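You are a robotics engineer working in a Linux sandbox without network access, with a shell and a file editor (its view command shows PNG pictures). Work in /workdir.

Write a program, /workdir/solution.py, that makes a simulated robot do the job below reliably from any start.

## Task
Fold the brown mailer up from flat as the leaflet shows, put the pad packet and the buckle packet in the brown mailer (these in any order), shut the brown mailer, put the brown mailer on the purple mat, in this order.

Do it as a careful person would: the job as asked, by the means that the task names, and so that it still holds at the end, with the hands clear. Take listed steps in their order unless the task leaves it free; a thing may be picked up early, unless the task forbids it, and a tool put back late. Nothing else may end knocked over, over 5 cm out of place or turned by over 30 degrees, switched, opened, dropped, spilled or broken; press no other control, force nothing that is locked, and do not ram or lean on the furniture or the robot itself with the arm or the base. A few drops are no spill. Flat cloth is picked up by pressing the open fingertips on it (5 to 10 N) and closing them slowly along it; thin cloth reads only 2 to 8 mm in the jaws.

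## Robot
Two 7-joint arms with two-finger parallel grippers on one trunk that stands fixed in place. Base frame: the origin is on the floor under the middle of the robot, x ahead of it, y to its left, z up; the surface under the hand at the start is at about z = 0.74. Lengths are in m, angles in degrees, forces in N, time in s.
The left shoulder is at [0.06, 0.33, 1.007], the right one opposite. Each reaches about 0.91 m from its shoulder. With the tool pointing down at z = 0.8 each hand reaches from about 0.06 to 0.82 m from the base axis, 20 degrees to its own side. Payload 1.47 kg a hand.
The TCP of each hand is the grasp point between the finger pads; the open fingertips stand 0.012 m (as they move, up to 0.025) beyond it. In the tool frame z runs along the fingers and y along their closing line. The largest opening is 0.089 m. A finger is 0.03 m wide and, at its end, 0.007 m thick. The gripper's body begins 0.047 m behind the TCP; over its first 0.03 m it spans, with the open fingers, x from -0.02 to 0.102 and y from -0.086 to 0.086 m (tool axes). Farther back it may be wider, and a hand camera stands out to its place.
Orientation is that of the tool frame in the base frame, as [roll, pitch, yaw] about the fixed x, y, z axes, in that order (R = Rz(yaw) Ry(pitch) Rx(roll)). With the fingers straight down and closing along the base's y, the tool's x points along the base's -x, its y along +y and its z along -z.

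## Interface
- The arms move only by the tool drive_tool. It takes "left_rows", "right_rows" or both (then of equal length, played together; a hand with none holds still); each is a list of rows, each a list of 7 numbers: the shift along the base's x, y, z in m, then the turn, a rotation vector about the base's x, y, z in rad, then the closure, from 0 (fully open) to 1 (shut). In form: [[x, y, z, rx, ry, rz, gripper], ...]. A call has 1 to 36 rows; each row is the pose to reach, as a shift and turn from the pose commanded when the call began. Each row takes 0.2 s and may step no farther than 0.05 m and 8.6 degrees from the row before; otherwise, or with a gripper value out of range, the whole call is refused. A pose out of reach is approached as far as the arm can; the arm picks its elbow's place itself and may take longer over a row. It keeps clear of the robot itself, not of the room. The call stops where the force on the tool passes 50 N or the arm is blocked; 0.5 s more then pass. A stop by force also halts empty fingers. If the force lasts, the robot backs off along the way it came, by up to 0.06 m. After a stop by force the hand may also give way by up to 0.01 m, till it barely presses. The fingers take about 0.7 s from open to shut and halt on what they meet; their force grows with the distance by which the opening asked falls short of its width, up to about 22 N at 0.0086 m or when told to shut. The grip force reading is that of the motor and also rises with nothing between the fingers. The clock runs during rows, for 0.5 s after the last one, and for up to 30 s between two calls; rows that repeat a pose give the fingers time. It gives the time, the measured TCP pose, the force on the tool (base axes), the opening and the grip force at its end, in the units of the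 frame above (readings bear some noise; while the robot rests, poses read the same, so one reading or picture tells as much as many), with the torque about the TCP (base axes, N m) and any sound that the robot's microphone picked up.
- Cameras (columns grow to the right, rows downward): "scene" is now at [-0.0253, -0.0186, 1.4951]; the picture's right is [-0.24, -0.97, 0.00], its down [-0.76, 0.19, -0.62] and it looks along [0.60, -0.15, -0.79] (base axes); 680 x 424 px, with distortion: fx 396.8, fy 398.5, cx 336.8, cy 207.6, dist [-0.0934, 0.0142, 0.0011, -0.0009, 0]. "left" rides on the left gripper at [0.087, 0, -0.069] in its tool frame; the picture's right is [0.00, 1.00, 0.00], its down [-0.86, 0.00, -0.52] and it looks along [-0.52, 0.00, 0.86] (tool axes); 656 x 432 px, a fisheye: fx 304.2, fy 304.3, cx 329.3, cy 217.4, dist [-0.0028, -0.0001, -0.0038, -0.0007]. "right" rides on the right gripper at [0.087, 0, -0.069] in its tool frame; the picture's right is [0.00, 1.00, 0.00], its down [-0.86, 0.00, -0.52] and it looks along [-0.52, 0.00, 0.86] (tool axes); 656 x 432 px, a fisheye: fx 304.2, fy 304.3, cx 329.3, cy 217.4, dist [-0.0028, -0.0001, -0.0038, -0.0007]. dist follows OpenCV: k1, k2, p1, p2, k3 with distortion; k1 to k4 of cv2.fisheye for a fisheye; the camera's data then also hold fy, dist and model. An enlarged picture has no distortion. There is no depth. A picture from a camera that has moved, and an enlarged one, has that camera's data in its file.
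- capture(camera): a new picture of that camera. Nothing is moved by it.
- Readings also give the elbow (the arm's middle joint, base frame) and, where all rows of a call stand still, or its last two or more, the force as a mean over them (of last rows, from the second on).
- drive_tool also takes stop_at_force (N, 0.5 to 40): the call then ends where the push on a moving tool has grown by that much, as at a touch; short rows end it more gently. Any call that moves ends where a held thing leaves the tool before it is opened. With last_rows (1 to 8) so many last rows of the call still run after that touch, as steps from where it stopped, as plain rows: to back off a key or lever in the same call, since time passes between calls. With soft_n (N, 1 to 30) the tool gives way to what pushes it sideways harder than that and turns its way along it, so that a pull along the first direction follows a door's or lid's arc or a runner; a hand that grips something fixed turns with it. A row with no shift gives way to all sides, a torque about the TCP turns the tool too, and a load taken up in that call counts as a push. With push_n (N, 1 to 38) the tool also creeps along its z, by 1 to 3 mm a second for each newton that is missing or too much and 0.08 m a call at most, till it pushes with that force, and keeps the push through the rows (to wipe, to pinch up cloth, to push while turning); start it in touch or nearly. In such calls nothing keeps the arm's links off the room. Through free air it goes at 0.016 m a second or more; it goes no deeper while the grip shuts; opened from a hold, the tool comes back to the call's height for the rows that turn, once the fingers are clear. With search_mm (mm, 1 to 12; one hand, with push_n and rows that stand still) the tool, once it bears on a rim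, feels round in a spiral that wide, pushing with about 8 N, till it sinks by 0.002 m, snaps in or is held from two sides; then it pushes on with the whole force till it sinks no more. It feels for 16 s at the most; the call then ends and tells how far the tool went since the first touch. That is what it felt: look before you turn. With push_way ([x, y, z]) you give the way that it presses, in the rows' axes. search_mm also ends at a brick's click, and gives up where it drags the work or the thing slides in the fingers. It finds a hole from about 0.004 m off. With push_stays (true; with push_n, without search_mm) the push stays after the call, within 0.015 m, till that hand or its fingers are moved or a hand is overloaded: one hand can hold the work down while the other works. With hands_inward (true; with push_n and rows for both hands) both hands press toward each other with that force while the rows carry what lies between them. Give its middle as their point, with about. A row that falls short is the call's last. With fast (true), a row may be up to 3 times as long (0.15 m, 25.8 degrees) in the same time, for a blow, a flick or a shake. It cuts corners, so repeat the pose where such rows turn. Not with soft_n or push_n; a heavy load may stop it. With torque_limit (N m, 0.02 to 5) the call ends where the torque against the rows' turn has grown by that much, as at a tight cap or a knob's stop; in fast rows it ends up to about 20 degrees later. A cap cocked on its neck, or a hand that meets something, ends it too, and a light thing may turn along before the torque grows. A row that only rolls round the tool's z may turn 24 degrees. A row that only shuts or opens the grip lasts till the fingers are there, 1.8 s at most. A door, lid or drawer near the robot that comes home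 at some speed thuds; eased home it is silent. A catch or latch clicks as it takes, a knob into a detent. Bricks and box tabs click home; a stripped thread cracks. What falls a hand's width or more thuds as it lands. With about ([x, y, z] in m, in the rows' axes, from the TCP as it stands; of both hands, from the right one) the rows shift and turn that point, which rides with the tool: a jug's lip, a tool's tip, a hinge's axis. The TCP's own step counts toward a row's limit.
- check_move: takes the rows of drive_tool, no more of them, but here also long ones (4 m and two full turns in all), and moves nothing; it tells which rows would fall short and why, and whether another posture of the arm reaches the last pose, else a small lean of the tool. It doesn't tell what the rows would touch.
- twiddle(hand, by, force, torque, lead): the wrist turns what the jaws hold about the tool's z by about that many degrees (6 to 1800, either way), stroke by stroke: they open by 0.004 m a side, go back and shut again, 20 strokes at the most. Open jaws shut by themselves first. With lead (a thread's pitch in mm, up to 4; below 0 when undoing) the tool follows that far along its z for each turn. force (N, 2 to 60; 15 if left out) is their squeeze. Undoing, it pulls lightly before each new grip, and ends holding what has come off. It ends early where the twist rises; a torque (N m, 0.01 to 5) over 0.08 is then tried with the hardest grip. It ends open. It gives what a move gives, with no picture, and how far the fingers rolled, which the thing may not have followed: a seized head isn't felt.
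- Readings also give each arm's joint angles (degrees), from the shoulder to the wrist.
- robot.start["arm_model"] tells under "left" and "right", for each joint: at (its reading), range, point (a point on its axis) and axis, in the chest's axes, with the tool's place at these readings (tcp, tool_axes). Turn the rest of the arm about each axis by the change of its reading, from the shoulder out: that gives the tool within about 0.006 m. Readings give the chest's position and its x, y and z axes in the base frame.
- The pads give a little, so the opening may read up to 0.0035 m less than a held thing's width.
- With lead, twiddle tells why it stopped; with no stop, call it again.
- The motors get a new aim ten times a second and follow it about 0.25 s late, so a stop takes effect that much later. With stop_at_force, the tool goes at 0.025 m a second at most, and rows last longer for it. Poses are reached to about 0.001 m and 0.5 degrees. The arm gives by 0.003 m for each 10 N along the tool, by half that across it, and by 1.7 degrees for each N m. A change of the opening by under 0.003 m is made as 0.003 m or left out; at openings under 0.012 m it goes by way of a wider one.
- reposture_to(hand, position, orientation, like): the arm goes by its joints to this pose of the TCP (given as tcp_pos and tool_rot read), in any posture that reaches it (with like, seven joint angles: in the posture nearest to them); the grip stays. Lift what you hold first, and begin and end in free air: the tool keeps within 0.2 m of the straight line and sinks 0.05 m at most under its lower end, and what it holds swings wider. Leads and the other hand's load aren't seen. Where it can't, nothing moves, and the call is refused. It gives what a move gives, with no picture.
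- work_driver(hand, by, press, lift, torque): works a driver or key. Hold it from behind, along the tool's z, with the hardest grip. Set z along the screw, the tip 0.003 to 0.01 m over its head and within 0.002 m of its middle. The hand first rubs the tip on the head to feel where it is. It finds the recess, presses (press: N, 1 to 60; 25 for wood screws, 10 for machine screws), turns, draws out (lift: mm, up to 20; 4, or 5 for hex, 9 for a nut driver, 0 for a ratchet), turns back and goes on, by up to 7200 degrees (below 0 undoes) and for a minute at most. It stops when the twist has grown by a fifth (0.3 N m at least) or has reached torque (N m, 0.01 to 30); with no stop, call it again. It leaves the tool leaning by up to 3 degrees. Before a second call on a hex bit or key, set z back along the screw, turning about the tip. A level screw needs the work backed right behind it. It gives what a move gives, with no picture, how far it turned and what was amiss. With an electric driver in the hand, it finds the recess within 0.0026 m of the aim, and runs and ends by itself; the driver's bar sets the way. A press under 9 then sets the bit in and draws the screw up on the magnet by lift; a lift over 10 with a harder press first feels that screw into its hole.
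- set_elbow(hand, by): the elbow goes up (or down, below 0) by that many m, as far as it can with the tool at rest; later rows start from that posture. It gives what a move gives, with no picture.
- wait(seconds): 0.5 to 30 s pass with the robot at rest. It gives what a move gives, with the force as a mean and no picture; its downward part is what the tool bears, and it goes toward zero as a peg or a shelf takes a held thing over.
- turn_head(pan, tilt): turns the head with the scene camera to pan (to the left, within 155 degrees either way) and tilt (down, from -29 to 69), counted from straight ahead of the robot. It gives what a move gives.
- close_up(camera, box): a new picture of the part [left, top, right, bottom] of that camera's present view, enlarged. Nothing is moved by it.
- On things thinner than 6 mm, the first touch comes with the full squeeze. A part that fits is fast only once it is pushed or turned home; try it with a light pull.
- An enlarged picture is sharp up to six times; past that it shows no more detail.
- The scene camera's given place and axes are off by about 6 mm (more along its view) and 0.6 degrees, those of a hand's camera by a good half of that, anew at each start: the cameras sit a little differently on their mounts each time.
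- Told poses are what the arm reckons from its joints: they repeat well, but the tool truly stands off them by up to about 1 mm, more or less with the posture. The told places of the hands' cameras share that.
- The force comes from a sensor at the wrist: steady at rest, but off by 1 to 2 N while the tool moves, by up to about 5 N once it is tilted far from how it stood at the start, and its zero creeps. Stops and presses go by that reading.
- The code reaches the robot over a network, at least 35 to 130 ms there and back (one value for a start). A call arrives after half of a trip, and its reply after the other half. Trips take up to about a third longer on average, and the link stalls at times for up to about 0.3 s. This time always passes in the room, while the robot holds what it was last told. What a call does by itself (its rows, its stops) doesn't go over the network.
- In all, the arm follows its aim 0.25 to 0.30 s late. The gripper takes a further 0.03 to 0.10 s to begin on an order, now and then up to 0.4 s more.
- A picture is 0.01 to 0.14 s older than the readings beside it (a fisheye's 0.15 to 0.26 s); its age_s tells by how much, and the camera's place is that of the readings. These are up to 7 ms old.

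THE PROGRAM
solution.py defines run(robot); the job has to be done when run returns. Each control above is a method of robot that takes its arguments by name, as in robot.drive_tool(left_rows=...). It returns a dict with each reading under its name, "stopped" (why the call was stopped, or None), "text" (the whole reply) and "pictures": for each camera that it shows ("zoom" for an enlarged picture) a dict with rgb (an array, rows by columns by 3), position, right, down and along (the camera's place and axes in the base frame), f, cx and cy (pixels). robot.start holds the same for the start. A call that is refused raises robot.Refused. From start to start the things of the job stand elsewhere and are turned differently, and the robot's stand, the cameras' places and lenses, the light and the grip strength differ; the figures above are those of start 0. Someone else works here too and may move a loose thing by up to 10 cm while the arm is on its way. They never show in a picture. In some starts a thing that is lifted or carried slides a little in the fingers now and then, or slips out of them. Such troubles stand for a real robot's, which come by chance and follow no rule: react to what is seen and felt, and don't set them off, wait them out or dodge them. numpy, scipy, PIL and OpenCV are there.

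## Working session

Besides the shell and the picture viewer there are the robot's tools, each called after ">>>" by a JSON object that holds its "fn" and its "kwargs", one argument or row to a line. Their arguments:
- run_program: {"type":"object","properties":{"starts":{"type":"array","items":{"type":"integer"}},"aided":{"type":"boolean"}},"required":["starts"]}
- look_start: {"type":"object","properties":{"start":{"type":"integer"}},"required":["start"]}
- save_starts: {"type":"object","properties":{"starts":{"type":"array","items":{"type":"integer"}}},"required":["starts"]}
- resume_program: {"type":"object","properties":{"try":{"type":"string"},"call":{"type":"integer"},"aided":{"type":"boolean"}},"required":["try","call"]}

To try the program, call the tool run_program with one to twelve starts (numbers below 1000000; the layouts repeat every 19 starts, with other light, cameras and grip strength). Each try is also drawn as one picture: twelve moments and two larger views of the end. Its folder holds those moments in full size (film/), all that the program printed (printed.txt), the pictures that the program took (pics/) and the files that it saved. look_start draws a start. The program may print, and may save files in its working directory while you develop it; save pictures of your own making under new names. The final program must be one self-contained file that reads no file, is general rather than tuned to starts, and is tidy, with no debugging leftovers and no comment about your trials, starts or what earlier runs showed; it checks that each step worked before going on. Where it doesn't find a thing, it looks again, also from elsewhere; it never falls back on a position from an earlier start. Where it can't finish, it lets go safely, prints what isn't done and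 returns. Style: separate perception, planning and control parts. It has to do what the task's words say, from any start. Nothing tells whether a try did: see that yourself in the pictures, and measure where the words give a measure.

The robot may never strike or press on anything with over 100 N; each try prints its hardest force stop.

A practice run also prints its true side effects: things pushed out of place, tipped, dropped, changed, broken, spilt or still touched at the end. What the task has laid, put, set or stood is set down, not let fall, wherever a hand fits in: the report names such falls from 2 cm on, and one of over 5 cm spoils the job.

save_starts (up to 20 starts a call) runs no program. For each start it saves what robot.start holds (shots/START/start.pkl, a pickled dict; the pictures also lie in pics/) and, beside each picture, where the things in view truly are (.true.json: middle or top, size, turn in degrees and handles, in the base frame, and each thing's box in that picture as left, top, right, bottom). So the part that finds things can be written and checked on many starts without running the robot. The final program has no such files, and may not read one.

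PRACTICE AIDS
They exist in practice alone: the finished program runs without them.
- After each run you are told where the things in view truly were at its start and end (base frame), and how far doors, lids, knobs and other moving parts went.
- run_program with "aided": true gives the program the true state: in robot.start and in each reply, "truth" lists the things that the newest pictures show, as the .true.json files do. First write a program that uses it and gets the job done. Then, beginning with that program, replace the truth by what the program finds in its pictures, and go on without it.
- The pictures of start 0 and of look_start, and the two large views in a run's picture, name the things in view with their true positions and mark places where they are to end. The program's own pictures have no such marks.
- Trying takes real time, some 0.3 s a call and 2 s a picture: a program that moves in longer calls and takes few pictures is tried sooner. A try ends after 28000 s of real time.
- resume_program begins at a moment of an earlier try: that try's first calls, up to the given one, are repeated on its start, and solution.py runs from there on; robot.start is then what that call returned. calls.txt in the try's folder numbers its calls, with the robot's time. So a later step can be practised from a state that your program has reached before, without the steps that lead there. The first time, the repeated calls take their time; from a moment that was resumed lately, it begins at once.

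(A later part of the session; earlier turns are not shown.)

```bash
cd /workdir && cat src/e_job.py | sed -n 1,330p
```

```text
# ================================================================================================
# The job
# ================================================================================================

class Job:
    """The steps of the job, each checked by eye or by feel and tried again where it failed."""

    def __init__(self, robot):
        self.arms, self.eyes = Arms(robot), Eyes(robot)
        self.route = []
        self.steps = [
            ("look the bench over", self.look_over),
            ("lay the blank out", self.lay_out),
            ("measure the blank", lambda: self.calibrate(self.work_place)),
            ("fold the front wall up", self.fold_front),
            ("fold the back wall up", self.fold_back),
            ("fold the right ears in", lambda: self.fold_ears(RIGHT)),
            ("roll the right wall over", lambda: self.roll_side(RIGHT)),
            ("fold the left ears in", lambda: self.fold_ears(LEFT)),
            ("roll the left wall over", lambda: self.roll_side(LEFT)),
            ("square the walls", self.square_walls),
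            ("lock the left wall", lambda: self.lock_side(LEFT)),
            ("lock the right wall", lambda: self.lock_side(RIGHT)),
            ("put the buckle packet in", lambda: self.pack("buckle")),
            ("put the pad packet in", lambda: self.pack("pad")),
            ("fold the tuck flap", self.fold_tuck),
            ("fold the right wing", lambda: self.fold_wing(RIGHT)),
            ("fold the left wing", lambda: self.fold_wing(LEFT)),
            ("shut the lid", self.shut),
            ("put the mailer on the mat", self.dispatch),
        ]
        self.holds = {}
        self.shapes = dict.fromkeys(HAND, "flat")
        self.mat = self.work_place = self.tray_place = self.pivot = self.sighting = None

    def run(self):
        while self.steps:
            self.attempt(self.steps[0][1])
            self.steps.pop(0)

    def attempt(self, step, tries=7):
        for tries_left in reversed(range(tries)):
            self.arms.frame = self.eyes.mailer.place
            try:
                return step()
            except Hitch as hitch:
                if not tries_left:
                    raise GiveUp(hitch) from hitch
                self.withdraw()

    def withdraw(self, fully=False):
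        """Take the hands out of the way. A wall that would spring open stays pinched."""
        arms = self.arms
        for side in HAND:
            if side not in self.holds:
                arms.retreat(side)
        self.let_go(*[side for side, hold in reversed(self.holds.items())
                      if fully or hold is not WALL_PINCH or not arms.on_wall(side)])

    # --- Looking --------------------------------------------------------------------------------

    def find(self, what, finder):
        found = self.eyes.search(finder)
        if found is None:
            raise Hitch(f"the {what} is not in sight")
        return found

    def locate(self):
        """Look at the mailer and take its frame for the moves to come."""
        eyes, expected = self.eyes, self.eyes.mailer.place
        eyes.inspect()
        if not eyes.track():
            self.withdraw()
            self.arms.frame = self.find("mailer", eyes.find_mailer)
            eyes.explain_miss(expected)
            raise Hitch("the mailer is not as it was")
        self.arms.frame = eyes.mailer.place

    def shift_to(self, place):
        """Take the frame in which the mailer will stand once the hands have moved it."""
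        self.arms.frame, self.eyes.mailer = place, Mailer(place, self.eyes.mailer.folds)

    def fold(self, name):
        return self.eyes.mailer.folds.get(name, 0)

    # --- Holding --------------------------------------------------------------------------------

    def hold_down(self, spot, force, posture=None):
        """Press the card on the table with the left hand."""
        arms = self.arms
        if self.holds.get(LEFT) is spot:
            return
        arms.repose(LEFT, spot.moved(-70, -10, 130), posture)
        self.locate()
        arms.follow(LEFT, [spot.moved(z=80)])
        arms.press(LEFT, spot, force)
        self.holds[LEFT] = spot
        self.eyes.assume({"floor": 0})

    def hold_wall(self, side):
        """Pinch a finished side wall."""
        arms = self.arms
        if self.holds.get(side) is WALL_GRIP:
            return
        self.let_go(*HAND)
        above = WALL_GRIP.but(gap=30).backed(75)
        arms.repose(side, above.moved(80, 0, 20).on(side), WIDE_POSTURE)
        self.locate()
        arms.follow(side, on_side(side, [above, above.backed(-25)]))
        arms.probe({side: [WALL_GRIP.but(gap=30).on(side)]})
        arms.follow(side, on_side(side, [WALL_GRIP.but(gap=gap) for gap in (14, 0, 0, 0)]))
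        self.holds[side] = WALL_GRIP
        if not arms.on_wall(side):
            raise Hitch("the wall is not between the fingers")
        self.settle(side, 4)

    def centre_tray(self, tolerance):
        """Leave the finished tray at its place, with the hands off it."""
        if not self.eyes.mailer.place.near(self.tray_place, tolerance, 8):
            self.let_go(*HAND)
            self.hold_wall(RIGHT)
        self.let_go(*HAND)

    def settle(self, side, depth):
        """Bear down on a pinched wall, after drawing the tray to its place if it has strayed."""
        arms, grip = self.arms, self.holds[side].on(side)
        if -side not in self.holds and not arms.frame.near(self.tray_place, 10, 3.5):
            self.shift_to(self.tray_place)
            arms.follow(side, [grip], step=6, swing=2)
        arms.follow(side, [grip.moved(z=-depth)])

    def let_go(self, *sides):
        """Take holding hands off the mailer and out of the way."""
        arms = self.arms
        for side in filter(self.holds.get, sides):
            spot = self.holds.pop(side)
            if spot is WALL_GRIP or spot is WALL_PINCH:
                eased = arms.aimed(side).but(*arms.relaxed(side).tip)
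                opened = eased.but(gap=30 if spot is WALL_GRIP else 84)
                arms.follow(side, [eased, opened, opened, opened.backed(85)])
            else:
                arms.lift(side, 85)
            arms.follow(side, [arms.aimed(side).but(x=170 * side, z=120).moved(y=-15)])
            arms.stand_aside(side)
            if spot is WALL_PINCH:
                self.read_side(side)

    # --- Laying the blank out -------------------------------------------------------------------

    def look_over(self):
        self.arms.clear_view(*HAND)
        self.eyes.face_bench()
        self.choose_places()
        self.calibrate(self.work_place)
        self.arms.clear_view(*HAND)
        self.choose_places()

    def choose_places(self):
        self.mat = self.find("mat", Plan.mat)
        depth, front = self.eyes.plan.free_depth(-200, 160), self.eyes.plan.corners[0, 1]
        self.work_place, self.tray_place = work_place(self.mat, depth, front), tray_place(depth)
        self.pivot = turning_point(self.work_place, depth, front)

    def calibrate(self, place):
        """Show the blank to all the cameras, from over a place."""
        arms, eyes = self.arms, self.eyes
        self.find("blank", eyes.find_mailer)
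        arms.frame, views = place, []
        first, last = CALIBRATION_POSES
        for side in HAND:
            arms.repose(side, first.on(side), WIDE_POSTURE)
        for path in ([first], [Pose((first.tip + last.tip) / 2, aim(155)), last]):
            arms.move({side: on_side(side, path + path[-1:] * 2) for side in HAND},
                      swing=16, fast=True)
            views += [eyes.view(camera) for camera in HAND.values()]
        arms.stand_aside(*HAND)
        if not eyes.calibrate(views):
            raise Hitch("the cameras do not agree on the blank")

    def lay_out(self):
        """Slide the blank to the work place, after taking any packet out of its way."""
        arms, eyes = self.arms, self.eyes
        earlier = None
        for tolerance in (12, 20, 20, 20, 25, 30):
            arms.clear_view(*HAND)
            start = self.find("blank", eyes.find_mailer)
            self.route = drag_route(start, self.pivot, self.work_place)
            for name, centre in eyes.plan.packets().items():
                if clearance(centre, self.route) < 45:
                    self.attempt(lambda: self.park(name, self.pick(name)))
            if start.near(self.work_place, tolerance, 4):
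                return
            arms.frame, paths = BENCH, drag_stroke(start, self.pivot, self.work_place)
            for side, path in paths.items():
                arms.repose(side, path[0].moved(z=70))
            arms.move({side: path[:1] * 2 for side, path in paths.items()})
            if eyes.is_unmoved() or (earlier and earlier.near(start, 5, 2)):
                arms.move(paths, step=3)
            earlier = start
        raise Hitch("the blank does not slide")

    def tow(self, place):
        """Draw the mailer to a place by its front wall, unless it is there."""
        arms = self.arms
        self.let_go(*HAND)
        self.locate()
        if arms.frame.near(place, 11, 6):
            return
        over = FRONT_PINCH.but(z=75, gap=50)
        come = [over.moved(90, -15, 45), over.moved(y=-6)]
        arms.follow(RIGHT, come)
        arms.probe({RIGHT: [FRONT_PINCH.but(gap=50).moved(y=-4)]})
        arms.follow(RIGHT, [FRONT_PINCH.but(gap=gap) for gap in (25, 10, 0, 0, 0)])
        self.shift_to(place)
        arms.follow(RIGHT, [FRONT_PINCH], step=6, swing=2)
        arms.follow(RIGHT, [FRONT_PINCH.but(gap=gap) for gap in (10, 30, 50)] + come[::-1])
        arms.stand_aside(RIGHT)
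        self.locate()

    # --- Folding the tray -----------------------------------------------------------------------

    def read_wall(self, name):
        """The front or back wall's angle, read a second time once the mailer has been tracked."""
        eyes, shapes = self.eyes, wall_shapes(name)
        eyes.inspect()
        eyes.read(shapes)
        eyes.track()
        self.arms.frame = eyes.mailer.place
        return eyes.read(shapes)

    def fold_front(self):
        arms = self.arms
        if not self.eyes.mailer.place.near(self.work_place, 32, 6):
            self.lay_out()
        arms.frame = self.eyes.mailer.place
        self.hold_down(FRONT_HOLD, 25)
        if self.fold("front") < 10:
            self.locate()
            arms.repose(RIGHT, FRONT_PEEL.hover().moved(x=90))
            arms.crack(RIGHT, FRONT_PEEL)
            arms.follow(RIGHT, [FRONT_PEEL.hover(z).moved(y=-3) for z in (14, 100)])
            arms.stand_aside(RIGHT)
            self.eyes.assume({"front": 12})
        self.locate()
        arms.repose(RIGHT, FRONT_PEEL.hover().moved(x=90))
        arms.crease(RIGHT, *front_crease(), seconds=4)
        arms.stand_aside(RIGHT)
        self.let_go(*HAND)
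        if self.read_wall("front") < 70:
            raise Hitch("the front wall does not stand")

    def fold_back(self):
        arms, eyes = self.arms, self.eyes
        angle = self.read_wall("back")
        if angle >= 0 and not arms.frame.near(self.work_place, 35, 8):
            self.tow(self.work_place)
        if angle < 25:
            self.hold_down(BACK_HOLD, 20, WIDE_POSTURE)
            self.locate()
            arms.repose(RIGHT, BACK_PEEL.hover().moved(x=60, y=-40))
            arms.crack(RIGHT, BACK_PEEL)
            arms.raise_flap(RIGHT, BACK_PEEL, 95)
            arms.follow(RIGHT, back_release())
            if self.read_wall("back") < 25:
                raise Hitch("the back wall did not come up")
            arms.lift(LEFT, 90)
            arms.follow(LEFT, [FLAP_HOLD.moved(z=90)])
            arms.press(LEFT, FLAP_HOLD, 25)
            self.holds[LEFT] = FLAP_HOLD
        else:
            self.hold_down(FLAP_HOLD, 25)
            arms.repose(RIGHT, Pose((220, 60, 190), aim(0)))
        arms.crease(RIGHT, *back_crease(min(self.fold("back") - 3, 70)), seconds=4)
        arms.stand_aside(RIGHT)
        self.let_go(*HAND)
        if self.read_wall("back") < 82:
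            raise Hitch("the back wall does not stand")
        eyes.read_fold("front", 60, 100, 2)

    def hold_for(self, side):
        """Steady the tray while the hand of a side builds that side."""
        if -side in self.holds:
            return
        if self.shapes[-side] == "rolled":
            self.hold_wall(-side)
        elif side == RIGHT:
            self.tow(self.tray_place._replace(x=self.work_place.x))
            self.hold_down(FLOOR_HOLD, 18, WIDE_POSTURE)
        else:
            self.roll_side(RIGHT)

    def fold_ears(self, side):
        arms, eyes = self.arms, self.eyes
        ears = {1: f"{HAND[side]} back ear", -1: f"{HAND[side]} front ear"}
        self.hold_for(side)
        self.locate()
        for way, name in ears.items():
            if self.fold(name) < 75:
                come, bend, leave = ear_crease(side, way)
                arms.crease(side, come + bend, leave, seconds=3.5)
        if self.shapes[-side] != "rolled":
            arms.follow(side, back_nudge(side, 84))
        arms.stand_aside(side)
        eyes.assume(dict.fromkeys(ears.values(), 92))
        eyes.inspect()
        eyes.read_fold("back", 64, 100, 2)
        eyes.read_fold("front", 64, 100, 2)
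        if min([eyes.read_fold(name, -40, 120, 4) for name in ears.values()]) < 75:
            raise Hitch("an ear does not stay folded")

    def read_side(self, side):
        self.eyes.inspect()
        self.shapes[side] = self.eyes.read({name: roll_folds(side, name) for name in ROLL_SHAPES})
        return self.shapes[side]

    def roll_side(self, side):
        """Roll a side wall over its ears and keep it pinched."""
        arms, peel = self.arms, SIDE_PEEL[side]
        if side in self.holds:
            return
        shape = self.read_side(side)
        self.hold_for(side)
        self.locate()
        if shape in ("flat", "cracked", "sagging"):
            arms.follow(side, [peel.hover()])
            arms.tare(side)
            if shape == "flat":
                arms.crack(side, peel)
            arms.raise_flap(side, peel, 100)
            arms.crease(side, *roll_over(side), seconds=2)
```

```bash
cd /workdir && cat dev/wrap.py && cat dev/fc.py && python3 dev/fc.py "0[78][90]" | head -60
```

```text
# ---------------- dev wrapper ----------------
import pickle as _pk, time as _t, traceback as _tb, sys as _sys
CFG=dict(stop=None,verbose=1,resume=None,tries=4,truth=False,hook=None)
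def log(*a):
    with open('log.txt','a') as f: print(*a,file=f)
TN={'front wall':'front','back wall':'back','lid':'lid','tuck flap':'tuck'}
for _w in ('left','right'):
    TN.update({f'{_w} outer wall':f'{_w} wall',f'{_w} wall top':f'{_w} crest',f'{_w} inner wall':f'{_w} liner',f'{_w} lid wing':f'{_w} wing',f'{_w} front ear':f'{_w} front ear',f'{_w} back ear':f'{_w} back ear'})
def short(n): return ''.join(w[0] for w in n.split()).upper()+('g' if 'wing' in n else '') if ' ' in n else n[:4]
def v3(v): return ','.join('%.1f'%a for a in v)
def tplace(t):
    p=to_bench(t.get('centre',t.get('top'))); return Place(p[0],p[1],wrap(t['yaw']+90))
def true_mailer(T):
    if 'brown mailer' not in T: return None
    c=tplace(T['brown mailer']); folds={v:T['brown mailer '+k]['now'] for k,v in TN.items() if 'brown mailer '+k in T}
    ax=[T['brown mailer '+k]['axis'] for k in ('front wall','back wall','left outer wall','right outer wall','lid','tuck flap') if 'brown mailer '+k in T]
    yaw=c.yaw+np.mean([0]+[wrap(azimuth(a)-c.yaw,90) for a in ax])
    piv={'front wall':(0,-51.5,0),'back wall':(0,51.5,0),'left outer wall':(-88.2,0,0),'right outer wall':(88.2,0,0)}
    o=np.mean([c.origin]+[to_bench(T['brown mailer '+k]['pivot'])-turn(Z,yaw)@v for k,v in piv.items() if 'brown mailer '+k in T],0)
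    return Mailer(Place(o[0],o[1],yaw),folds)
class Spy:
    def __init__(s,r): s.r=r; s.n=0; s.start=r.start; s.Refused=r.Refused; s.T={t['name']:t for t in r.start.get('truth') or []}; s.all=dict(s.T); s.seen={}; s.time=0; s.job=None
    def __getattr__(s,name):
        def f(**k):
            r=getattr(s.r,name)(**k); s.n+=1; s.time=r.get('time',s.time)
            if r.get('truth'): s.T={t['name']:t for t in r['truth']}; s.all.update(s.T)
            ex=[l[:170] for l in r['text'].split('\n') if not l.startswith(('left_','right_','chest','head','truth','time','right j','left j','stops so'))]
            if name in('drive_tool','reposture_to','wait'):
                o=''; m=true_mailer(s.T)
                if m:
                    ch={n:a for n,a in m.folds.items() if abs(a-s.seen.get(n,0))>1.5}; s.seen.update(ch)
                    o=' '.join('%s=%.0f'%(short(n),a) for n,a in ch.items())
                    if not m.place.near(s.seen.get('P',BENCH),1.5,.7): s.seen['P']=m.place; o+=' box '+v3(m.place)
                    if s.T['brown mailer']['tilt']>1: o+=' tilt %d'%s.T['brown mailer']['tilt']
                for n in ('pad packet','buckle packet','purple mat'):
                    if n in s.T and not tplace(s.T[n]).near(s.seen.get(n,BENCH),2,3): s.seen[n]=tplace(s.T[n]); o+=' %s %s z%.0f t%s'%(n[:3],v3(s.seen[n]),to_bench(s.T[n].get('centre',s.T[n].get('top')))[2],s.T[n].get('tilt'))
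                hs=[h for h in HAND.values() if h+'_rows' in k or k.get('hand')==h]
                fr=_sys._getframe(1); names=[]
                while fr:
                    if fr.f_code.co_name not in('move','follow','<lambda>','run','attempt','f','<module>','both'): names.append(fr.f_code.co_name)
                    if fr.f_code.co_name=='attempt': break
                    fr=fr.f_back
                with open('moves.txt','a') as fo: print('#%d'%s.n,'<'.join(names[:2]),' '.join('%s %s g%.1f F%s J%s'%(h[0],v3(s.job.arms.frame.inward(to_bench(r[h+'_tcp_pos'])+fingertip_length(r[h+'_finger_gap']*1000)*(BENCH_AXES.T@Rotation.from_euler('xyz',r[h+'_tool_rot'],degrees=True).as_matrix()[:,2]))),r[h+'_finger_gap']*1000,v3(np.array(r[h+'_ft_force'])@BENCH_AXES),','.join('%.0f'%a for a in r[h+'_joint angles'])) for h in hs),'|',o,file=fo)
                if ex and not (names[0]=='lift' and 'left the tool' in ex[0]): log('  #%d'%s.n,names[:2],ex)
            return r
        return f
def run(robot):
    spy=Spy(robot); job=Job(spy); spy.job=job; E=job.eyes; t0=_t.time()
    def dump(tag,**k): _pk.dump(dict(place=tuple(E.mailer.place),folds=E.mailer.folds,mounts=E.mounts,T=spy.T,all=spy.all,step=job.steps[0][0],**k),open('%03d_%s.pkl'%(spy.n,tag),'wb'))
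    def after(name,fn):
        old=getattr(E,name)
        def f(*a,**k): r=old(*a,**k); fn(r,*a); return r
        setattr(E,name,f)
    def err(tag):
        m=true_mailer(spy.T); p=E.mailer.place
        log('  #%d %s'%(spy.n,tag),'err '+v3((p.x-m.place.x,p.y-m.place.y,wrap(p.yaw-m.place.yaw))) if m else v3(p))
    after('view',lambda v,*a:dump(v.camera,pic=v.picture)); after('zoom',lambda v,*a:dump('zoom',pic=v.picture))
    after('find_mailer',lambda r,*a:err('find %s'%(r and v3(r)))); after('calibrate',lambda r,*a:err('calib %s'%r))
    after('read_lid',lambda r,*a:log('  #%d lid'%spy.n,r,true_mailer(spy.all) and true_mailer(spy.all).folds['lid']))
    oldtrack=E.track
    def track(*a):
        r=oldtrack(*a); err(('track' if r else 'TRACK FAIL')+' %.3f'%E.evidence.misfit(E.mailer)); return r
    E.track=track
    oldread=E.read
    def read(options,*a):
        c=oldread(options,*a); m=true_mailer(spy.all)
        log('  #%d read'%spy.n,c,{short(n):round(m.folds.get(n,999)) for n in options[c] if n!='floor'} if m else list(options[c])[0])
        if CFG['truth']:
            c=min(options,key=lambda k:sum(abs(a-m.folds.get(n,a))*(.1 if 'ear' in n else 1) for n,a in options[k].items())+1e-3*(k!=c)); E.assume(options[c])
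        return c
    E.read=read
    oldfm=fit_mailer
    def fitm(v,*a,**k):
        r=oldfm(v,*a,**k)
        if len(v)>1: log('  #%d seen %.2f'%(spy.n,r[1]))
        return r
    globals()['fit_mailer']=fitm
    oldfit=fit_packet
    def fitp(view,name,*a,**k):
        p,c=oldfit(view,name,*a,**k); t=spy.T.get(name+' packet'); t=t and tplace(t)
        log('  #%d packet %s %s %.2f'%(spy.n,name,view.camera,c),'err '+v3((p.x-t.x,p.y-t.y,wrap(p.yaw-t.yaw,180))) if t else v3(p)); return p,c
    globals()['fit_packet']=fitp
    oldinit=Hitch.__init__
    def hinit(s,*a): oldinit(s,*a); log('  #%d HITCH'%spy.n,*a)
    Hitch.__init__=hinit
    try:
        if CFG['resume']:
            R=CFG['resume']; E.mailer=Mailer(Place(*R['place']),R['folds']); E.mounts={k:np.array(v) for k,v in R['mounts'].items()}; job.route=E.mailer.place.outward(BLANK_CENTRE)[None]
            job.arms.frame=E.mailer.place; job.arms.aims={s:Pose(a,np.array(b),g) for s,(a,b,g) in R['aims'].items()}
            job.holds={k:globals()[v] for k,v in R.get('holds',[R['holder']] if R.get('holder') else [])}; job.steps=job.steps[[w for w,_ in job.steps].index(R['what']):]; E.survey(); job.shapes=R.get('shapes',job.shapes); job.tray_place=Place(*R.get('tray',(0,456,0))); job.work_place=Place(*R.get('work',R['place'])); job.mat=E.plan.mat()
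        if CFG['hook']: CFG['hook'](job,spy)
        while job.steps:
            what,step=job.steps[0]
            with open('states.txt','a') as f: print(repr(dict(n=spy.n,what=what,shapes=job.shapes,work=[float(v) for v in job.work_place or (0,456,0)],tray=[float(v) for v in job.tray_place or (0,456,0)],place=[float(v) for v in E.mailer.place],folds={k:float(v) for k,v in E.mailer.folds.items()},mounts={k:v.tolist() for k,v in E.mounts.items()},aims={s:(p.tip.tolist(),p.axes.tolist(),p.gap) for s,p in job.arms.aims.items()},holds=[(sd,[k for k,v in globals().items() if v is h][0]) for sd,h in job.holds.items()])),file=f)
            if what==CFG['stop']: break
            log('#%d t=%.0f real=%.0f %s'%(spy.n,spy.time,_t.time()-t0,what))
            job.attempt(step,CFG['tries']); job.steps.pop(0)
        log('#%d t=%.0f real=%.0f END'%(spy.n,spy.time,_t.time()-t0))
    except GiveUp as e: log('GIVEUP',e)
    except Exception: log(' | '.join(l.strip()[-110:] for l in _tb.format_exc().split('\n')[3:] if l.strip().startswith('File') or not l.startswith(' ')))
import sys,re,glob
rows=[]
for d in sorted(glob.glob('/workdir/runs/%s_*'%sys.argv[1])):
    try: L=list(open(d+'/moves.txt'))
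    except: continue
    box=None; cur=None; fr=0; hold=None; att=[]
    for l in L:
        b=re.search(r'box (\S+),(\S+),(\S+)',l); f=re.search(r'fron=(-?\d+)',l)
        if f: fr=int(f[1])
        if 'press<hold_down' in l: hold=l.split()[5].split(',')[-1]
        m=re.match(r'#(\d+) crack<fold_front r (\S+),(\S+),(\S+) g(\S+) F(\S+),(\S+),(\S+) J(\S+)',l)
        if m:
            if cur is None: cur=dict(y0=box,rows=[],hold=hold); att.append(cur)
            if b: box=float(b[2])
            cur['rows'].append((float(m[3]),float(m[4]),float(m[7]),float(m[8]),fr)); cur['y1']=box
        else:
            cur=None
            if b: box=float(b[2])
    n=int(d.split('start')[1].split('_')[0])
    for k,a in enumerate(att):
        r=a['rows']; ok=len(r)>=9 and r[-1][4]>5
        q=[x for x in r[2:] if x[1]>7.5][:1]
        rows.append((a['y0'],'%s L%d y%.0f h%s Fz%.0f fr%s q%s sl%.1f %s'%(d.split('runs/')[1].replace('_start',':'),n%19,a['y0'],a['hold'][:2],r[1][3] if len(r)>1 else 0,r[3][4] if len(r)>3 else '-','%.0f/%d'%(-q[0][2],q[0][4]) if q else '-',a['y1']-a['y0'],'' if ok else 'FAIL')))
rows.sort()
out=[r[1] for r in rows]
h=(len(out)+1)//2
for a,b in zip(out[:h],out[h:]+['']): print(a.ljust(52),b)
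070:65 L8 y388 h30 Fz6 fr8 q8/8 sl1.6 FAIL           070:73 L16 y432 h28 Fz4 fr9 q9/9 sl1.6 FAIL
080:160 L8 y388 h23 Fz10 fr0 q7/6 sl3.8 FAIL         079:144 L11 y432 h24 Fz2 fr3 q7/12 sl3.4 
080:161 L9 y390 h24 Fz7 fr- q- sl3.4 FAIL            079:155 L3 y432 h25 Fz2 fr2 q9/10 sl6.0 
079:142 L9 y391 h22 Fz7 fr2 q8/8 sl7.2               080:162 L10 y433 h24 Fz4 fr3 q8/11 sl4.0 
080:160 L8 y391 h22 Fz7 fr0 q9/7 sl2.0 FAIL          070:67 L10 y433 h28 Fz4 fr9 q8/9 sl1.4 FAIL
080:161 L9 y393 h24 Fz9 fr0 q8/6 sl4.8 FAIL          079:158 L6 y434 h22 Fz2 fr0 q9/11 sl3.8 
080:160 L8 y393 h22 Fz11 fr0 q7/6 sl4.4 FAIL         080:163 L11 y434 h23 Fz4 fr3 q7/13 sl2.0 
080:160 L8 y398 h22 Fz12 fr0 q8/6 sl4.0 FAIL         079:156 L4 y435 h25 Fz4 fr3 q6/12 sl4.4 
080:161 L9 y398 h25 Fz11 fr2 q9/9 sl3.8              080:167 L15 y442 h24 Fz10 fr0 q8/6 sl5.8 
080:160 L8 y402 h25 Fz12 fr0 q9/6 sl2.0 FAIL         080:164 L12 y449 h22 Fz0 fr2 q8/11 sl3.2 
080:160 L8 y403 h24 Fz10 fr0 q8/7 sl3.8              070:72 L15 y449 h28 Fz10 fr7 q8/7 sl1.8 FAIL
080:160 L8 y404 h25 Fz13 fr0 q9/6 sl3.2 FAIL         079:133 L0 y452 h24 Fz-0 fr2 q6/11 sl6.6 
080:169 L17 y420 h25 Fz9 fr0 q8/5 sl4.7 FAIL         070:70 L13 y459 h26 Fz9 fr6 q9/6 sl3.6 FAIL
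080:169 L17 y425 h24 Fz8 fr0 q8/7 sl2.4              079:146 L13 y461 h24 Fz8 fr2 q8/8 sl3.8 
070:74 L17 y426 h29 Fz10 fr7 q8/7 sl1.4 FAIL         080:165 L13 y461 h23 Fz7 fr2 q8/8 sl4.2 
080:168 L16 y430 h23 Fz4 fr2 q7/10 sl4.2             079:157 L5 y462 h23 Fz8 fr0 q8/7 sl4.0 
070:60 L3 y431 h27 Fz2 fr8 q10/8 sl1.6 FAIL          070:64 L7 y463 h30 Fz2 fr8 q9/8 sl1.4 FAIL
070:63 L6 y431 h30 Fz3 fr9 q8/9 sl2.2 FAIL           079:145 L12 y465 h23 Fz2 fr2 q8/10 sl4.0 
070:71 L14 y431 h28 Fz2 fr9 q9/9 sl1.8 FAIL          080:171 L0 y465 h25 Fz3 fr2 q8/11 sl4.0 
079:153 L1 y431 h24 Fz2 fr4 q6/13 sl3.4              070:69 L12 y465 h27 Fz2 fr9 q9/9 sl1.8 FAIL
070:68 L11 y431 h29 Fz2 fr9 q8/9 sl1.8 FAIL          079:159 L7 y466 h26 Fz2 fr2 q8/10 sl3.8 
080:166 L14 y432 h23 Fz2 fr3 q6/11 sl6.8             079:154 L2 y469 h25 Fz3 fr3 q8/11 sl1.6 
080:170 L18 y432 h23 Fz2 fr3 q6/12 sl4.0             
```

```bash
cd /workdir && sed -n 330,600p src/e_job.py
```

```text
            arms.crease(side, *roll_over(side), seconds=2)
        if shape == "rolled":
            arms.follow(side, [WALL_PINCH.but(z=z, gap=30).on(side) for z in (110, 24)])
            arms.follow(side, [WALL_PINCH.on(side)] * 4)
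        else:
            arms.follow(side, roll_gather(side))
            arms.follow(side, roll_home(side))
        self.holds[side] = WALL_PINCH
        if not arms.on_wall(side):
            raise Hitch("the side wall did not close")
        self.eyes.assume(roll_folds(side, "rolled"))
        if self.holds[-side] is FLOOR_HOLD:
            self.let_go(-side)
        self.settle(side, 6)

    def square_walls(self):
        """Push the front and back walls upright, so that their ears sink under the crests."""
        arms, eyes = self.arms, self.eyes
        self.hold_for(LEFT)
        self.let_go(LEFT)
        self.locate()
        for good_enough in (84, 78):
            arms.follow(LEFT, back_nudge(LEFT, 97) + front_nudge(LEFT, 97))
            arms.stand_aside(LEFT)
            eyes.inspect()
            if min(eyes.read_fold(name, 70, 100, 2) for name in ("back", "front")) >= good_enough:
                return
        raise Hitch("the walls lean outward")

    def lock_side(self, side):
        """Draw the liner's tab into the floor by sliding the pinch down, then press it home."""
        arms = self.arms
        self.roll_side(side)
        for _ in range(9):
            arms.follow(side, [arms.aimed(side).moved(*arms.force(side)[:2] / 2, -2.5)] * 4)
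            if arms.heard("click"):
                break
        else:
            arms.wait(6)
        self.let_go(side)
        if self.shapes[side] == "rolled":
            self.locate()
            arms.follow(side, [CREST_PRESS.moved(z=50).on(side)])
            arms.press(side, CREST_PRESS.on(side), 20)
            self.holds[side] = CREST_PRESS
            arms.wait(2)
            self.let_go(side)
            self.eyes.assume({"front": 90, "back": 90})
        if self.read_side(side) != "rolled":
            raise Hitch("the side wall did not lock")

    # --- Handling the packets -------------------------------------------------------------------

    def obstacles(self, name=None, place=None):
        """Points of the tall things and of the low things, with a packet's close neighbour."""
        plan = self.eyes.plan
        low = [CARD.edges(self.eyes.mailer)[0]]
        tall = np.r_[low[0], plan.leaflet_points[::23] + 90 * Z]
        for other, centre in plan.packets().items():
            if place and other != name and np.linalg.norm(centre - place.origin) < 130:
                neighbour = self.eyes.find_packet(plan, other) or Place(*centre[:2], place.yaw)
                low.append(footprint(other, neighbour))
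        return tall, np.concatenate(low)

    def confirm(self, name, rough):
        """A packet's place by the hand camera. Under glare, two sightings by the head will do."""
        place, clarity = fit_packet(self.eyes.view("left"), name, rough)
        if clarity > CLEAR_EDGES and abs(wrap(place.yaw - rough.yaw, 180)) < 20:
            return place
        earlier, self.sighting = self.sighting, rough.origin
        if earlier is None or np.linalg.norm(earlier - rough.origin) > 5:
            raise Hitch(f"the {name} packet is not where it was")
        return rough

    def pick(self, name):
        """Take a packet in the left hand and lift it off the table. Gives the grasp."""
        arms, eyes = self.arms, self.eyes
        arms.frame = BENCH
        arms.clear_view(LEFT)
        rough = self.find(f"{name} packet", lambda plan: eyes.find_packet(plan, name))
        grasp = choose_grasp(name, rough, self.obstacles(name, rough))
        gap = grasp.opening
        arms.repose(LEFT, grasp.pose(rough.x, rough.y).moved(z=90))
        arms.follow(LEFT, [grasp.pose(rough.x, rough.y).moved(z=35).but(gap=gap)] * 2)
        place = self.confirm(name, rough)
        grasp = grasp._replace(camera=grasp.camera + wrap(place.yaw - grasp.camera, 90))
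        spot = grasp.pose(place.x, place.y).but(gap=gap)
        arms.follow(LEFT, [spot.moved(z=22)])
        arms.probe({LEFT: [spot]})
        held = spot.but(gap=grasp.width - 10)
        arms.follow(LEFT, [held.moved(z=z) for z in (0, 0, 0, 0, 8, CARRYING_HEIGHT)], holding=True)
        if abs(arms.gap(LEFT) - grasp.width) > 5:
            raise Hitch(f"the {name} packet is not in the fingers")
        return grasp

    def set_down(self, pose):
        """Lower the held packet to a pose and let go. Tells whether it got far enough down."""
        arms, start = self.arms, self.arms.aimed(LEFT)
        arms.follow(LEFT, [pose.but(gap=start.gap)], step=5, holding=True, stop_at_force=5)
        if arms.aimed(LEFT).tip[2] > pose.tip[2] + 28:
            arms.follow(LEFT, [start], holding=True)
            return False
        opened = arms.aimed(LEFT).but(gap=arms.gap(LEFT) + 8)
        arms.follow(LEFT, [opened] * 4 + [opened.backed(20), opened.backed(85)])
        return True

    def park(self, name, grasp):
        """Put a held packet down out of the blank's way."""
        arms, plan = self.arms, self.eyes.plan
        others = [centre for other, centre in plan.packets().items() if other != name]
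        spots = free_spots(arms.aimed(LEFT).tip, others, self.route, plan.corners)
        x, y = parking_spot(name, grasp, spots, self.obstacles())
        arms.follow(LEFT, [arms.aimed(LEFT).but(x, y)], step=25, holding=True)
        self.set_down(grasp.pose(x, y))

    def is_packed(self, name):
        self.arms.clear_view(LEFT)
        self.locate()
        return self.eyes.evidence.holds(self.eyes.mailer, name)

    def make_room(self, name):
        """Draw the tray away from a packet that lies close beside it. Tells whether it had to."""
        centre = self.eyes.survey().packets().get(name)
        place = None if centre is None else place_clear_of(centre, self.tray_place)
        if place:
            self.hold_wall(RIGHT)
            self.arms.follow(RIGHT, [WALL_GRIP])
            self.shift_to(place)
            self.arms.follow(RIGHT, [WALL_GRIP], step=6, swing=2)
            self.let_go(RIGHT)
        return bool(place)

    def pack(self, name):
        arms = self.arms
        self.centre_tray(35)
        if self.is_packed(name):
            return
        displaced = self.make_room(name)
        grasp = self.pick(name)
        if displaced or not grasp.enters(name):
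            self.park(name, grasp)
            raise Hitch(f"the {name} packet has to be taken in another way")
        self.locate()
        start = arms.aimed(LEFT)
        path, berth = into_tray(name, start, grasp)
        path = [start] + [pose.but(gap=start.gap) for pose in path]
        arms.follow(LEFT, path, step=25, holding=True)
        if self.set_down(berth):
            arms.follow(LEFT, [arms.aimed(LEFT).but(-170, LANE_Y, 120)])
        else:
            arms.follow(LEFT, path[::-1], step=25, holding=True)
            self.set_down(start.moved(z=-CARRYING_HEIGHT))
        if not self.is_packed(name):
            raise Hitch(f"the {name} packet is not in the mailer")

    # --- Shutting and carrying ------------------------------------------------------------------

    def fold_tuck(self):
        arms = self.arms
        self.hold_wall(LEFT)
        self.locate()
        come, bend, leave = tuck_crease(self.fold("tuck"))
        arms.repose(RIGHT, come[0].moved(x=30), TUCK_POSTURE)
        arms.follow(RIGHT, come)
        arms.crease(RIGHT, bend, leave, seconds=4)
        arms.stand_aside(RIGHT)
        self.eyes.inspect()
        if self.eyes.read_fold("tuck", 0, 100, 4) < 55:
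            raise Hitch("the tuck flap does not stay folded")

    def fold_wing(self, side):
        arms = self.arms
        self.hold_wall(-side)
        self.locate()
        come, bend, leave = wing_crease(side)
        arms.repose(side, come[0], WING_POSTURE)
        arms.crease(side, come + bend, leave, seconds=4)
        arms.stand_aside(side)
        self.eyes.inspect()
        if self.eyes.read_fold(f"{HAND[side]} wing", 0, 120, 4) < 78:
            raise Hitch("the wing does not stay folded")

    def shut(self):
        arms = self.arms
        if self.fold("lid") < 84:
            self.lower_lid()
        felt = self.fold("lid")
        self.locate()
        arms.follow(RIGHT, [SIDE_LOOK.moved(40, 0, 60)] + [SIDE_LOOK] * 3)
        seen = self.eyes.read_lid("right", at_most=max(felt, 81))
        arms.stand_aside(RIGHT)
        if seen < 84:
            raise Hitch("the lid is not shut")

    def lower_lid(self):
        arms, eyes = self.arms, self.eyes
        self.tray_place = self.tray_place._replace(y=min(self.tray_place.y, SHUTTING_Y))
        self.centre_tray(14)
        come, steer, enter, press, leave = lid_shutting()
        arms.repose(RIGHT, CREST_HOLD.moved(80, -10, 60))
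        self.locate()
        arms.follow(RIGHT, [CREST_HOLD.moved(*shift) for shift in (
            (30, -10, 50), (5, 0, 12), (0, 0, 3), (0, 0, 0), (0, 0, -3), (0, -1, -6))])
        self.holds[RIGHT] = CREST_HOLD
        arms.repose(LEFT, come[0])
        arms.follow(LEFT, come)
        arms.tare(LEFT)
        eyes.assume({"lid": 35, "tuck": 72})
        arms.follow(LEFT, steer, step=10)
        arms.follow(LEFT, enter, step=2.5)
        if arms.force(LEFT)[2] < 13:
            eyes.assume({"lid": 81, "tuck": 88})
            arms.follow(LEFT, press)
            arms.wait(3)
            if arms.force(LEFT)[2] < 11:
                eyes.assume({"lid": 90})
        arms.follow(LEFT, [arms.aimed(LEFT).moved(z=10)] + leave)
        arms.stand_aside(LEFT)
        self.let_go(*HAND)

    def dispatch(self):
        arms, eyes = self.arms, self.eyes
        arms.clear_view(RIGHT)
        self.mat = eyes.search(Plan.mat) or self.mat
        self.locate()
        goal = spot_on_mat(self.mat)
        start_lean, end_lean = carrying_lean(eyes.mailer.place), carrying_lean(goal)
        for side, pose in clamp(-40, start_lean, 60).items():
            arms.repose(side, pose, LEANING_POSTURE if side == LEFT else None)
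        self.locate()
        start = arms.frame

        def both(pairs):
            arms.move({side: [pair[side] for pair in pairs] for side in HAND}, step=20)

        arms.probe({side: [pose] for side, pose in clamp(-12, start_lean).items()})
        arms.tare(RIGHT)
        both([clamp(squeeze, start_lean) for squeeze in (-2, 4.5, 4.5)])
        if arms.force(RIGHT)[0] < 3:
            raise Hitch("the hands do not bear on the mailer")
        both([clamp(4.5, start_lean, lift) for lift in (3, 8, 14)])
        arms.frame = BENCH
        both([{side: pose.out_of(Place(*(1 - s) * np.array(start) + s * np.array(goal)))
               for side, pose in clamp(4.5, start_lean + s * (end_lean - start_lean), 14).items()}
              for s in np.linspace(0, 1, 13)[1:]])
        self.shift_to(goal)
        both([clamp(squeeze, end_lean, lift) for squeeze, lift in (
            (4.5, 8), (4.5, 4), (4.5, 1), (4.5, 1), (0, 1), (-4, 1), (-14, 1), (-25, 100))])
        arms.clear_view(*HAND)
        self.locate()
        if not arms.frame.near(eyes.survey().mat() or self.mat, 30, 10):
            raise Hitch("the mailer is not on the mat")


def run(robot):
    job = Job(robot)
    try:
        job.run()
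    except Exception as trouble:  # whatever the trouble, the hands must let go
        print(f"Stopped: {trouble}. Not done: {', '.join(what for what, _ in job.steps)}.")
        try:
            job.withdraw(fully=True)
        except (Hitch, robot.Refused) as trouble:
            print(f"The hands could not be taken clear: {trouble}.")
```

```bash
cd /workdir && ./ed <<'EOF'
sub('C','''    Each of the `bites`, a small lift with a given force on the edge, leaves the edge a little
    higher on the pad. A lift to `crack` with the force `push` then breaks the fresh crease, while
    the pad moves in by `give` to follow a flap that bends.
''','''    Each of the `bites`, a small lift with a given force on the edge that is held for `dwell` rows,
    leaves the edge a little higher on the pad. A lift to `crack` with the force `push` then breaks
    the fresh crease, while the pad moves in by `give` to follow a flap that bends.
''')
sub('C','''camera, bites, crack, push, give):
''','''camera, bites, crack, push, give, dwell=6):
''')
sub('C','''        self.length, self.camera = length, camera
        self.bites''','''        self.length, self.camera, self.dwell = length, camera, dwell
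        self.bites''')
sub('C','shares = (0.15, 0.3, 0.45, 0.6, 0.8, 1, 1, 1, 1, 1, 1, 0.7, 0.5, 0.3)','shares = (0.15, 0.3, 0.45, 0.6, 0.8, *[1] * self.dwell, 0.7, 0.5, 0.3)')
sub('C','crack=40, push=10, give=0)','crack=40, push=10, give=0, dwell=18)')
EOF
diff -r src src_079; ./mk "truth=False,tries=7,stop='fold the back wall up'"; tail -2 solution.py
```

```text
diff -r src/c_planning.py src_079/c_planning.py
119,121c119,121
<     Each of the `bites`, a small lift with a given force on the edge that is held for `dwell` rows,
<     leaves the edge a little higher on the pad. A lift to `crack` with the force `push` then breaks
<     the fresh crease, while the pad moves in by `give` to follow a flap that bends.
---
>     Each of the `bites`, a small lift with a given force on the edge, leaves the edge a little
>     higher on the pad. A lift to `crack` with the force `push` then breaks the fresh crease, while
>     the pad moves in by `give` to follow a flap that bends.
126c126
<     def __init__(self, hinge, outward, length, camera, bites, crack, push, give, dwell=6):
---
>     def __init__(self, hinge, outward, length, camera, bites, crack, push, give):
128c128
<         self.length, self.camera, self.dwell = length, camera, dwell
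---
>         self.length, self.camera = length, camera
157c157
<         shares = (0.15, 0.3, 0.45, 0.6, 0.8, *[1] * self.dwell, 0.7, 0.5, 0.3)
---
>         shares = (0.15, 0.3, 0.45, 0.6, 0.8, 1, 1, 1, 1, 1, 1, 0.7, 0.5, 0.3)
276c276
<                   bites=[(12, 11), (21, 10.5)], crack=40, push=10, give=0, dwell=18)
---
>                   bites=[(12, 11), (21, 10.5)], crack=40, push=10, give=0)
    except Exception: log(' | '.join(l.strip()[-110:] for l in _tb.format_exc().split('\n')[3:] if l.strip().startswith('File') or not l.startswith(' ')))
CFG.update(truth=False,tries=7,stop='fold the back wall up')
```

>>> {"fn": "run_program", "kwargs": {
  "starts": [160,161,169,142,157,165,167,146,141,150,158,154],
  "aided": true
}}

```text
start 160: the program ran to its end; ended at 266 s after 129 calls; force stops 1, the hardest at 50 N; side effects: none; picture: runs/083_start160/film.png
truly, at the start (base frame, m): brown mailer middle [0.43, -0.156, 0.742], turned -60.0 degrees; pad packet middle [0.345, 0.15, 0.748], turned 4.0 degrees; brown mailer inside top [0.434, -0.154, 0.743], turned -60.0 degrees; buckle packet middle [0.55, 0.197, 0.748], turned -36.0 degrees; purple mat top [0.47, -0.45, 0.742], turned -90.0 degrees; brown mailer left inner wall middle [0.34, 0.0, 0.742], turned to 0.0 degrees (shut 90.0, open 0.0); brown mailer left wall top middle [0.355, -0.027, 0.742], turned to 0.0 degrees (shut 90.0, open 0.0); brown mailer left back ear middle [0.444, -0.024, 0.742], turned to 0.0 degrees (shut 90.0, open 0.0); brown mailer left outer wall middle [0.371, -0.055, 0.742], turned to 0.0 degrees (shut 90.0, open 0.0); brown mailer right front ear middle [0.416, -0.288, 0.742], turned to -0.0 degrees (shut 90.0, open 0.0); brown mailer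 left lid wing middle [0.518, 0.008, 0.742], turned to 0.0 degrees (shut 90.0, open 0.0); brown mailer front wall middle [0.361, -0.196, 0.742], turned to -0.0 degrees (shut 90.0, open 0.0); brown mailer right outer wall middle [0.489, -0.257, 0.742], turned to 1.1 degrees (shut 90.0, open 0.0); brown mailer right wall top middle [0.505, -0.285, 0.743], turned to 0.0 degrees (shut 90.0, open 0.0); brown mailer left front ear middle [0.308, -0.102, 0.742], turned to 0.0 degrees (shut 90.0, open 0.0); brown mailer right inner wall middle [0.52, -0.311, 0.743], turned to 0.0 degrees (shut 90.0, open 0.0)
truly, at the end (base frame, m): brown mailer middle [0.394, 0.0, 0.742], turned -87.0 degrees; pad packet middle [0.468, 0.287, 0.748], turned 4.0 degrees; brown mailer inside top [0.398, 0.0, 0.743], turned -87.0 degrees; buckle packet middle [0.589, 0.333, 0.748], turned -36.0 degrees; purple mat top [0.47, -0.45, 0.742], turned -90.0 degrees; brown mailer right inner wall middle [0.404, -0.18, 0.742], turned to 0.2 degrees (shut 90.0, open 0.0); brown mailer left inner wall middle [0.384, 0.179, 0.742], turned to -0.0 degrees (shut 90.0, open 0.0); brown mailer right front ear middle [0.337, -0.108, 0.768], turned to -28.0 degrees (shut 90.0, open 0.0); brown mailer right wall top middle [0.403, -0.149, 0.742], turned to 0.1 degrees (shut 90.0, open 0.0); brown mailer left wall top middle [0.385, 0.149, 0.742], turned to -0.0 degrees (shut 90.0, open 0.0); brown mailer left front ear middle [0.325, 0.101, 0.768], turned to -28.0 degrees (shut 90.0, open 0.0); brown mailer right outer wall middle [0.401, -0.117, 0.742], turned to 0.1 degrees (shut 90.0, open 0.0); brown mailer left outer wall middle [0.387, 0.117, 0.742], turned to 0.2 degrees (shut 90.0, open 0.0); brown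 mailer left back ear middle [0.466, 0.112, 0.742], turned to 0.3 degrees (shut 90.0, open 0.0); brown mailer right back ear middle [0.479, -0.103, 0.742], turned to 0.2 degrees (shut 90.0, open 0.0); brown mailer front wall middle [0.342, -0.003, 0.77], turned to 88.8 degrees (shut 90.0, open 0.0)
truly, parts that move: brown mailer left inner wall turns from 90 (shut) to 0 (open) degrees: 0 at the start, 0 to 0 on the way, -0 at the end; brown mailer left wall top turns from 90 (shut) to 0 (open) degrees: 0 at the start, 0 to 0.1 on the way, -0 at the end; brown mailer left back ear turns from 90 (shut) to 0 (open) degrees: 0 at the start, 0 to 0.3 on the way, 0.3 at the end; brown mailer left outer wall turns from 90 (shut) to 0 (open) degrees: 0 at the start, 0 to 0.7 on the way, 0.2 at the end; brown mailer right front ear turns from 90 (shut) to 0 (open) degrees: -0 at the start, -55.1 to 0.1 on the way, -28 at the end; brown mailer left lid wing turns from 90 (shut) to 0 (open) degrees: 0 at the start, 0 to 0.2 on the way, 0.2 at the end; brown mailer front wall turns from 90 (shut) to 0 (open) degrees: -0 at the start, -0 to 153.9 on the way, 88.8 at the end; brown mailer right outer wall turns from 90 (shut) to 0 (open) degrees: 1.1 at the start, -0 to 1.1 on the way, 0.1 at the end

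start 161: the program ran to its end; ended at 303 s after 135 calls; force stops 0; side effects: none; picture: runs/083_start161/film.png
truly, at the start (base frame, m): brown mailer middle [0.458, -0.076, 0.741], turned -19.0 degrees; pad packet middle [0.355, 0.307, 0.748], turned 22.0 degrees; brown mailer inside top [0.46, -0.072, 0.743], turned -19.0 degrees; buckle packet middle [0.64, 0.28, 0.748], turned 134.0 degrees; purple mat top [0.47, -0.35, 0.742], turned -90.0 degrees; brown mailer front wall middle [0.432, -0.151, 0.741], turned to 0.0 degrees (shut 90.0, open 0.0); brown mailer right front ear middle [0.534, -0.186, 0.741], turned to -0.0 degrees (shut 90.0, open 0.0); brown mailer left front ear middle [0.331, -0.115, 0.741], turned to -0.0 degrees (shut 90.0, open 0.0); brown mailer right outer wall middle [0.569, -0.115, 0.741], turned to -0.0 degrees (shut 90.0, open 0.0); brown mailer left outer wall middle [0.348, -0.038, 0.741], turned to -0.0 degrees (shut 90.0, open 0.0); brown mailer right wall top middle [0.599, -0.125, 0.741], turned to -0.0 degrees (shut 90.0, open 0.0); brown mailer back wall middle [0.485, 0.0, 0.741], turned to -0.0 degrees (shut 90.0, open 0.0); brown mailer left wall top middle [0.318, -0.027, 0.741], turned to -0.0 degrees (shut 90.0, open 0.0); brown mailer left lid wing middle [0.418, 0.106, 0.741], turned to 0.0 degrees (shut 90.0, open 0.0); brown mailer right inner wall middle [0.628, -0.135, 0.741], turned to -0.0 degrees (shut 90.0, open 0.0); brown mailer right back ear middle [0.586, -0.037, 0.741], turned to 0.0 degrees (shut 90.0, open 0.0)
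truly, at the end (base frame, m): brown mailer middle [0.403, -0.001, 0.742], turned -84.0 degrees; pad packet middle [0.355, 0.307, 0.748], turned 22.0 degrees; brown mailer inside top [0.407, -0.001, 0.743], turned -84.0 degrees; buckle packet middle [0.64, 0.28, 0.748], turned 134.0 degrees; purple mat top [0.47, -0.35, 0.742], turned -90.0 degrees; brown mailer right inner wall middle [0.421, -0.18, 0.742], turned to -0.0 degrees (shut 90.0, open 0.0); brown mailer right front ear middle [0.351, -0.111, 0.768], turned to -30.0 degrees (shut 90.0, open 0.0); brown mailer left inner wall middle [0.384, 0.178, 0.742], turned to -0.0 degrees (shut 90.0, open 0.0); brown mailer right wall top middle [0.418, -0.149, 0.742], turned to -0.0 degrees (shut 90.0, open 0.0); brown mailer left wall top middle [0.387, 0.147, 0.742], turned to -0.0 degrees (shut 90.0, open 0.0); brown mailer left front ear middle [0.329, 0.096, 0.768], turned to -30.0 degrees (shut 90.0, open 0.0); brown mailer right outer wall middle [0.415, -0.117, 0.742], turned to 0.1 degrees (shut 90.0, open 0.0); brown mailer left outer wall middle [0.39, 0.115, 0.742], turned to 0.2 degrees (shut 90.0, open 0.0); brown mailer left back ear middle [0.47, 0.114, 0.742], turned to 0.3 degrees (shut 90.0, open 0.0); brown mailer right back ear middle [0.492, -0.1, 0.742], turned to 0.2 degrees (shut 90.0, open 0.0); brown mailer front wall middle [0.351, -0.006, 0.77], turned to 89.4 degrees (shut 90.0, open 0.0)
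truly, parts that move: brown mailer front wall turns from 90 (shut) to 0 (open) degrees: 0 at the start, 0 to 154.8 on the way, 89.4 at the end; brown mailer right front ear turns from 90 (shut) to 0 (open) degrees: -0 at the start, -58.3 to -0 on the way, -30 at the end; brown mailer left front ear turns from 90 (shut) to 0 (open) degrees: -0 at the start, -58.3 to -0 on the way, -30 at the end; brown mailer right outer wall turns from 90 (shut) to 0 (open) degrees: -0 at the start, -0 to 0.1 on the way, 0.1 at the end; brown mailer left outer wall turns from 90 (shut) to 0 (open) degrees: -0 at the start, -0 to 0.6 on the way, 0.2 at the end; brown mailer right wall top turns from 90 (shut) to 0 (open) degrees: -0 at the start, -0 to -0 on the way, -0 at the end; brown mailer back wall turns from 90 (shut) to 0 (open) degrees: -0 at the start, -0 to 0.2 on the way, 0.1 at the end; brown mailer left wall top turns from 90 (shut) to 0 (open) degrees: -0 at the start, -0 to -0 on the way, -0 at the end

start 169: the program ran to its end; ended at 207 s after 95 calls; force stops 0; side effects: none; picture: runs/083_start169/film.png
truly, at the start (base frame, m): brown mailer middle [0.422, 0.023, 0.741], turned -113.0 degrees; pad packet middle [0.326, 0.305, 0.748], turned 27.0 degrees; brown mailer inside top [0.426, 0.021, 0.743], turned -113.0 degrees; buckle packet middle [0.641, 0.149, 0.748], turned -164.0 degrees; purple mat top [0.47, -0.4, 0.742], turned -90.0 degrees; brown mailer right inner wall middle [0.352, -0.143, 0.741], turned to -0.0 degrees (shut 90.0, open 0.0); brown mailer right back ear middle [0.453, -0.106, 0.741], turned to 0.0 degrees (shut 90.0, open 0.0); brown mailer right wall top middle [0.364, -0.114, 0.741], turned to -0.0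 degrees (shut 90.0, open 0.0); brown mailer right outer wall middle [0.376, -0.085, 0.741], turned to -0.0 degrees (shut 90.0, open 0.0); brown mailer right lid wing middle [0.53, -0.129, 0.741], turned to 0.0 degrees (shut 90.0, open 0.0); brown mailer left front ear middle [0.391, 0.152, 0.741], turned to -0.0 degrees (shut 90.0, open 0.0); brown mailer left wall top middle [0.48, 0.16, 0.741], turned to -0.0 degrees (shut 90.0, open 0.0); brown mailer left outer wall middle [0.467, 0.131, 0.741], turned to -0.0 degrees (shut 90.0, open 0.0); brown mailer left inner wall middle [0.492, 0.189, 0.741], turned to -0.0 degrees (shut 90.0, open 0.0); brown mailer right front ear middle [0.308, -0.045, 0.741], turned to -0.0 degrees (shut 90.0, open 0.0); brown mailer back wall middle [0.496, -0.008, 0.741], turned to -0.0 degrees (shut 90.0, open 0.0)
truly, at the end (base frame, m): brown mailer middle [0.426, 0.003, 0.742], turned -90.0 degrees; pad packet middle [0.326, 0.305, 0.748], turned 27.0 degrees; brown mailer inside top [0.43, 0.003, 0.743], turned -90.0 degrees; buckle packet middle [0.626, 0.257, 0.748], turned -165.0 degrees; purple mat top [0.47, -0.4, 0.742], turned -90.0 degrees; brown mailer right inner wall middle [0.427, -0.177, 0.742], turned to -0.0 degrees (shut 90.0, open 0.0); brown mailer left inner wall middle [0.425, 0.183, 0.742], turned to -0.0 degrees (shut 90.0, open 0.0); brown mailer right front ear middle [0.364, -0.103, 0.768], turned to -24.9 degrees (shut 90.0, open 0.0); brown mailer left front ear middle [0.363, 0.108, 0.768], turned to -24.9 degrees (shut 90.0, open 0.0); brown mailer right wall top middle [0.426, -0.146, 0.742], turned to -0.0 degrees (shut 90.0, open 0.0); brown mailer left wall top middle [0.425, 0.152, 0.742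], turned to -0.0 degrees (shut 90.0, open 0.0); brown mailer right outer wall middle [0.426, -0.114, 0.742], turned to 0.1 degrees (shut 90.0, open 0.0); brown mailer left outer wall middle [0.425, 0.12, 0.742], turned to 0.1 degrees (shut 90.0, open 0.0); brown mailer right back ear middle [0.505, -0.104, 0.742], turned to 0.2 degrees (shut 90.0, open 0.0); brown mailer left back ear middle [0.504, 0.111, 0.742], turned to 0.0 degrees (shut 90.0, open 0.0); brown mailer front wall middle [0.373, 0.002, 0.77], turned to 88.1 degrees (shut 90.0, open 0.0)
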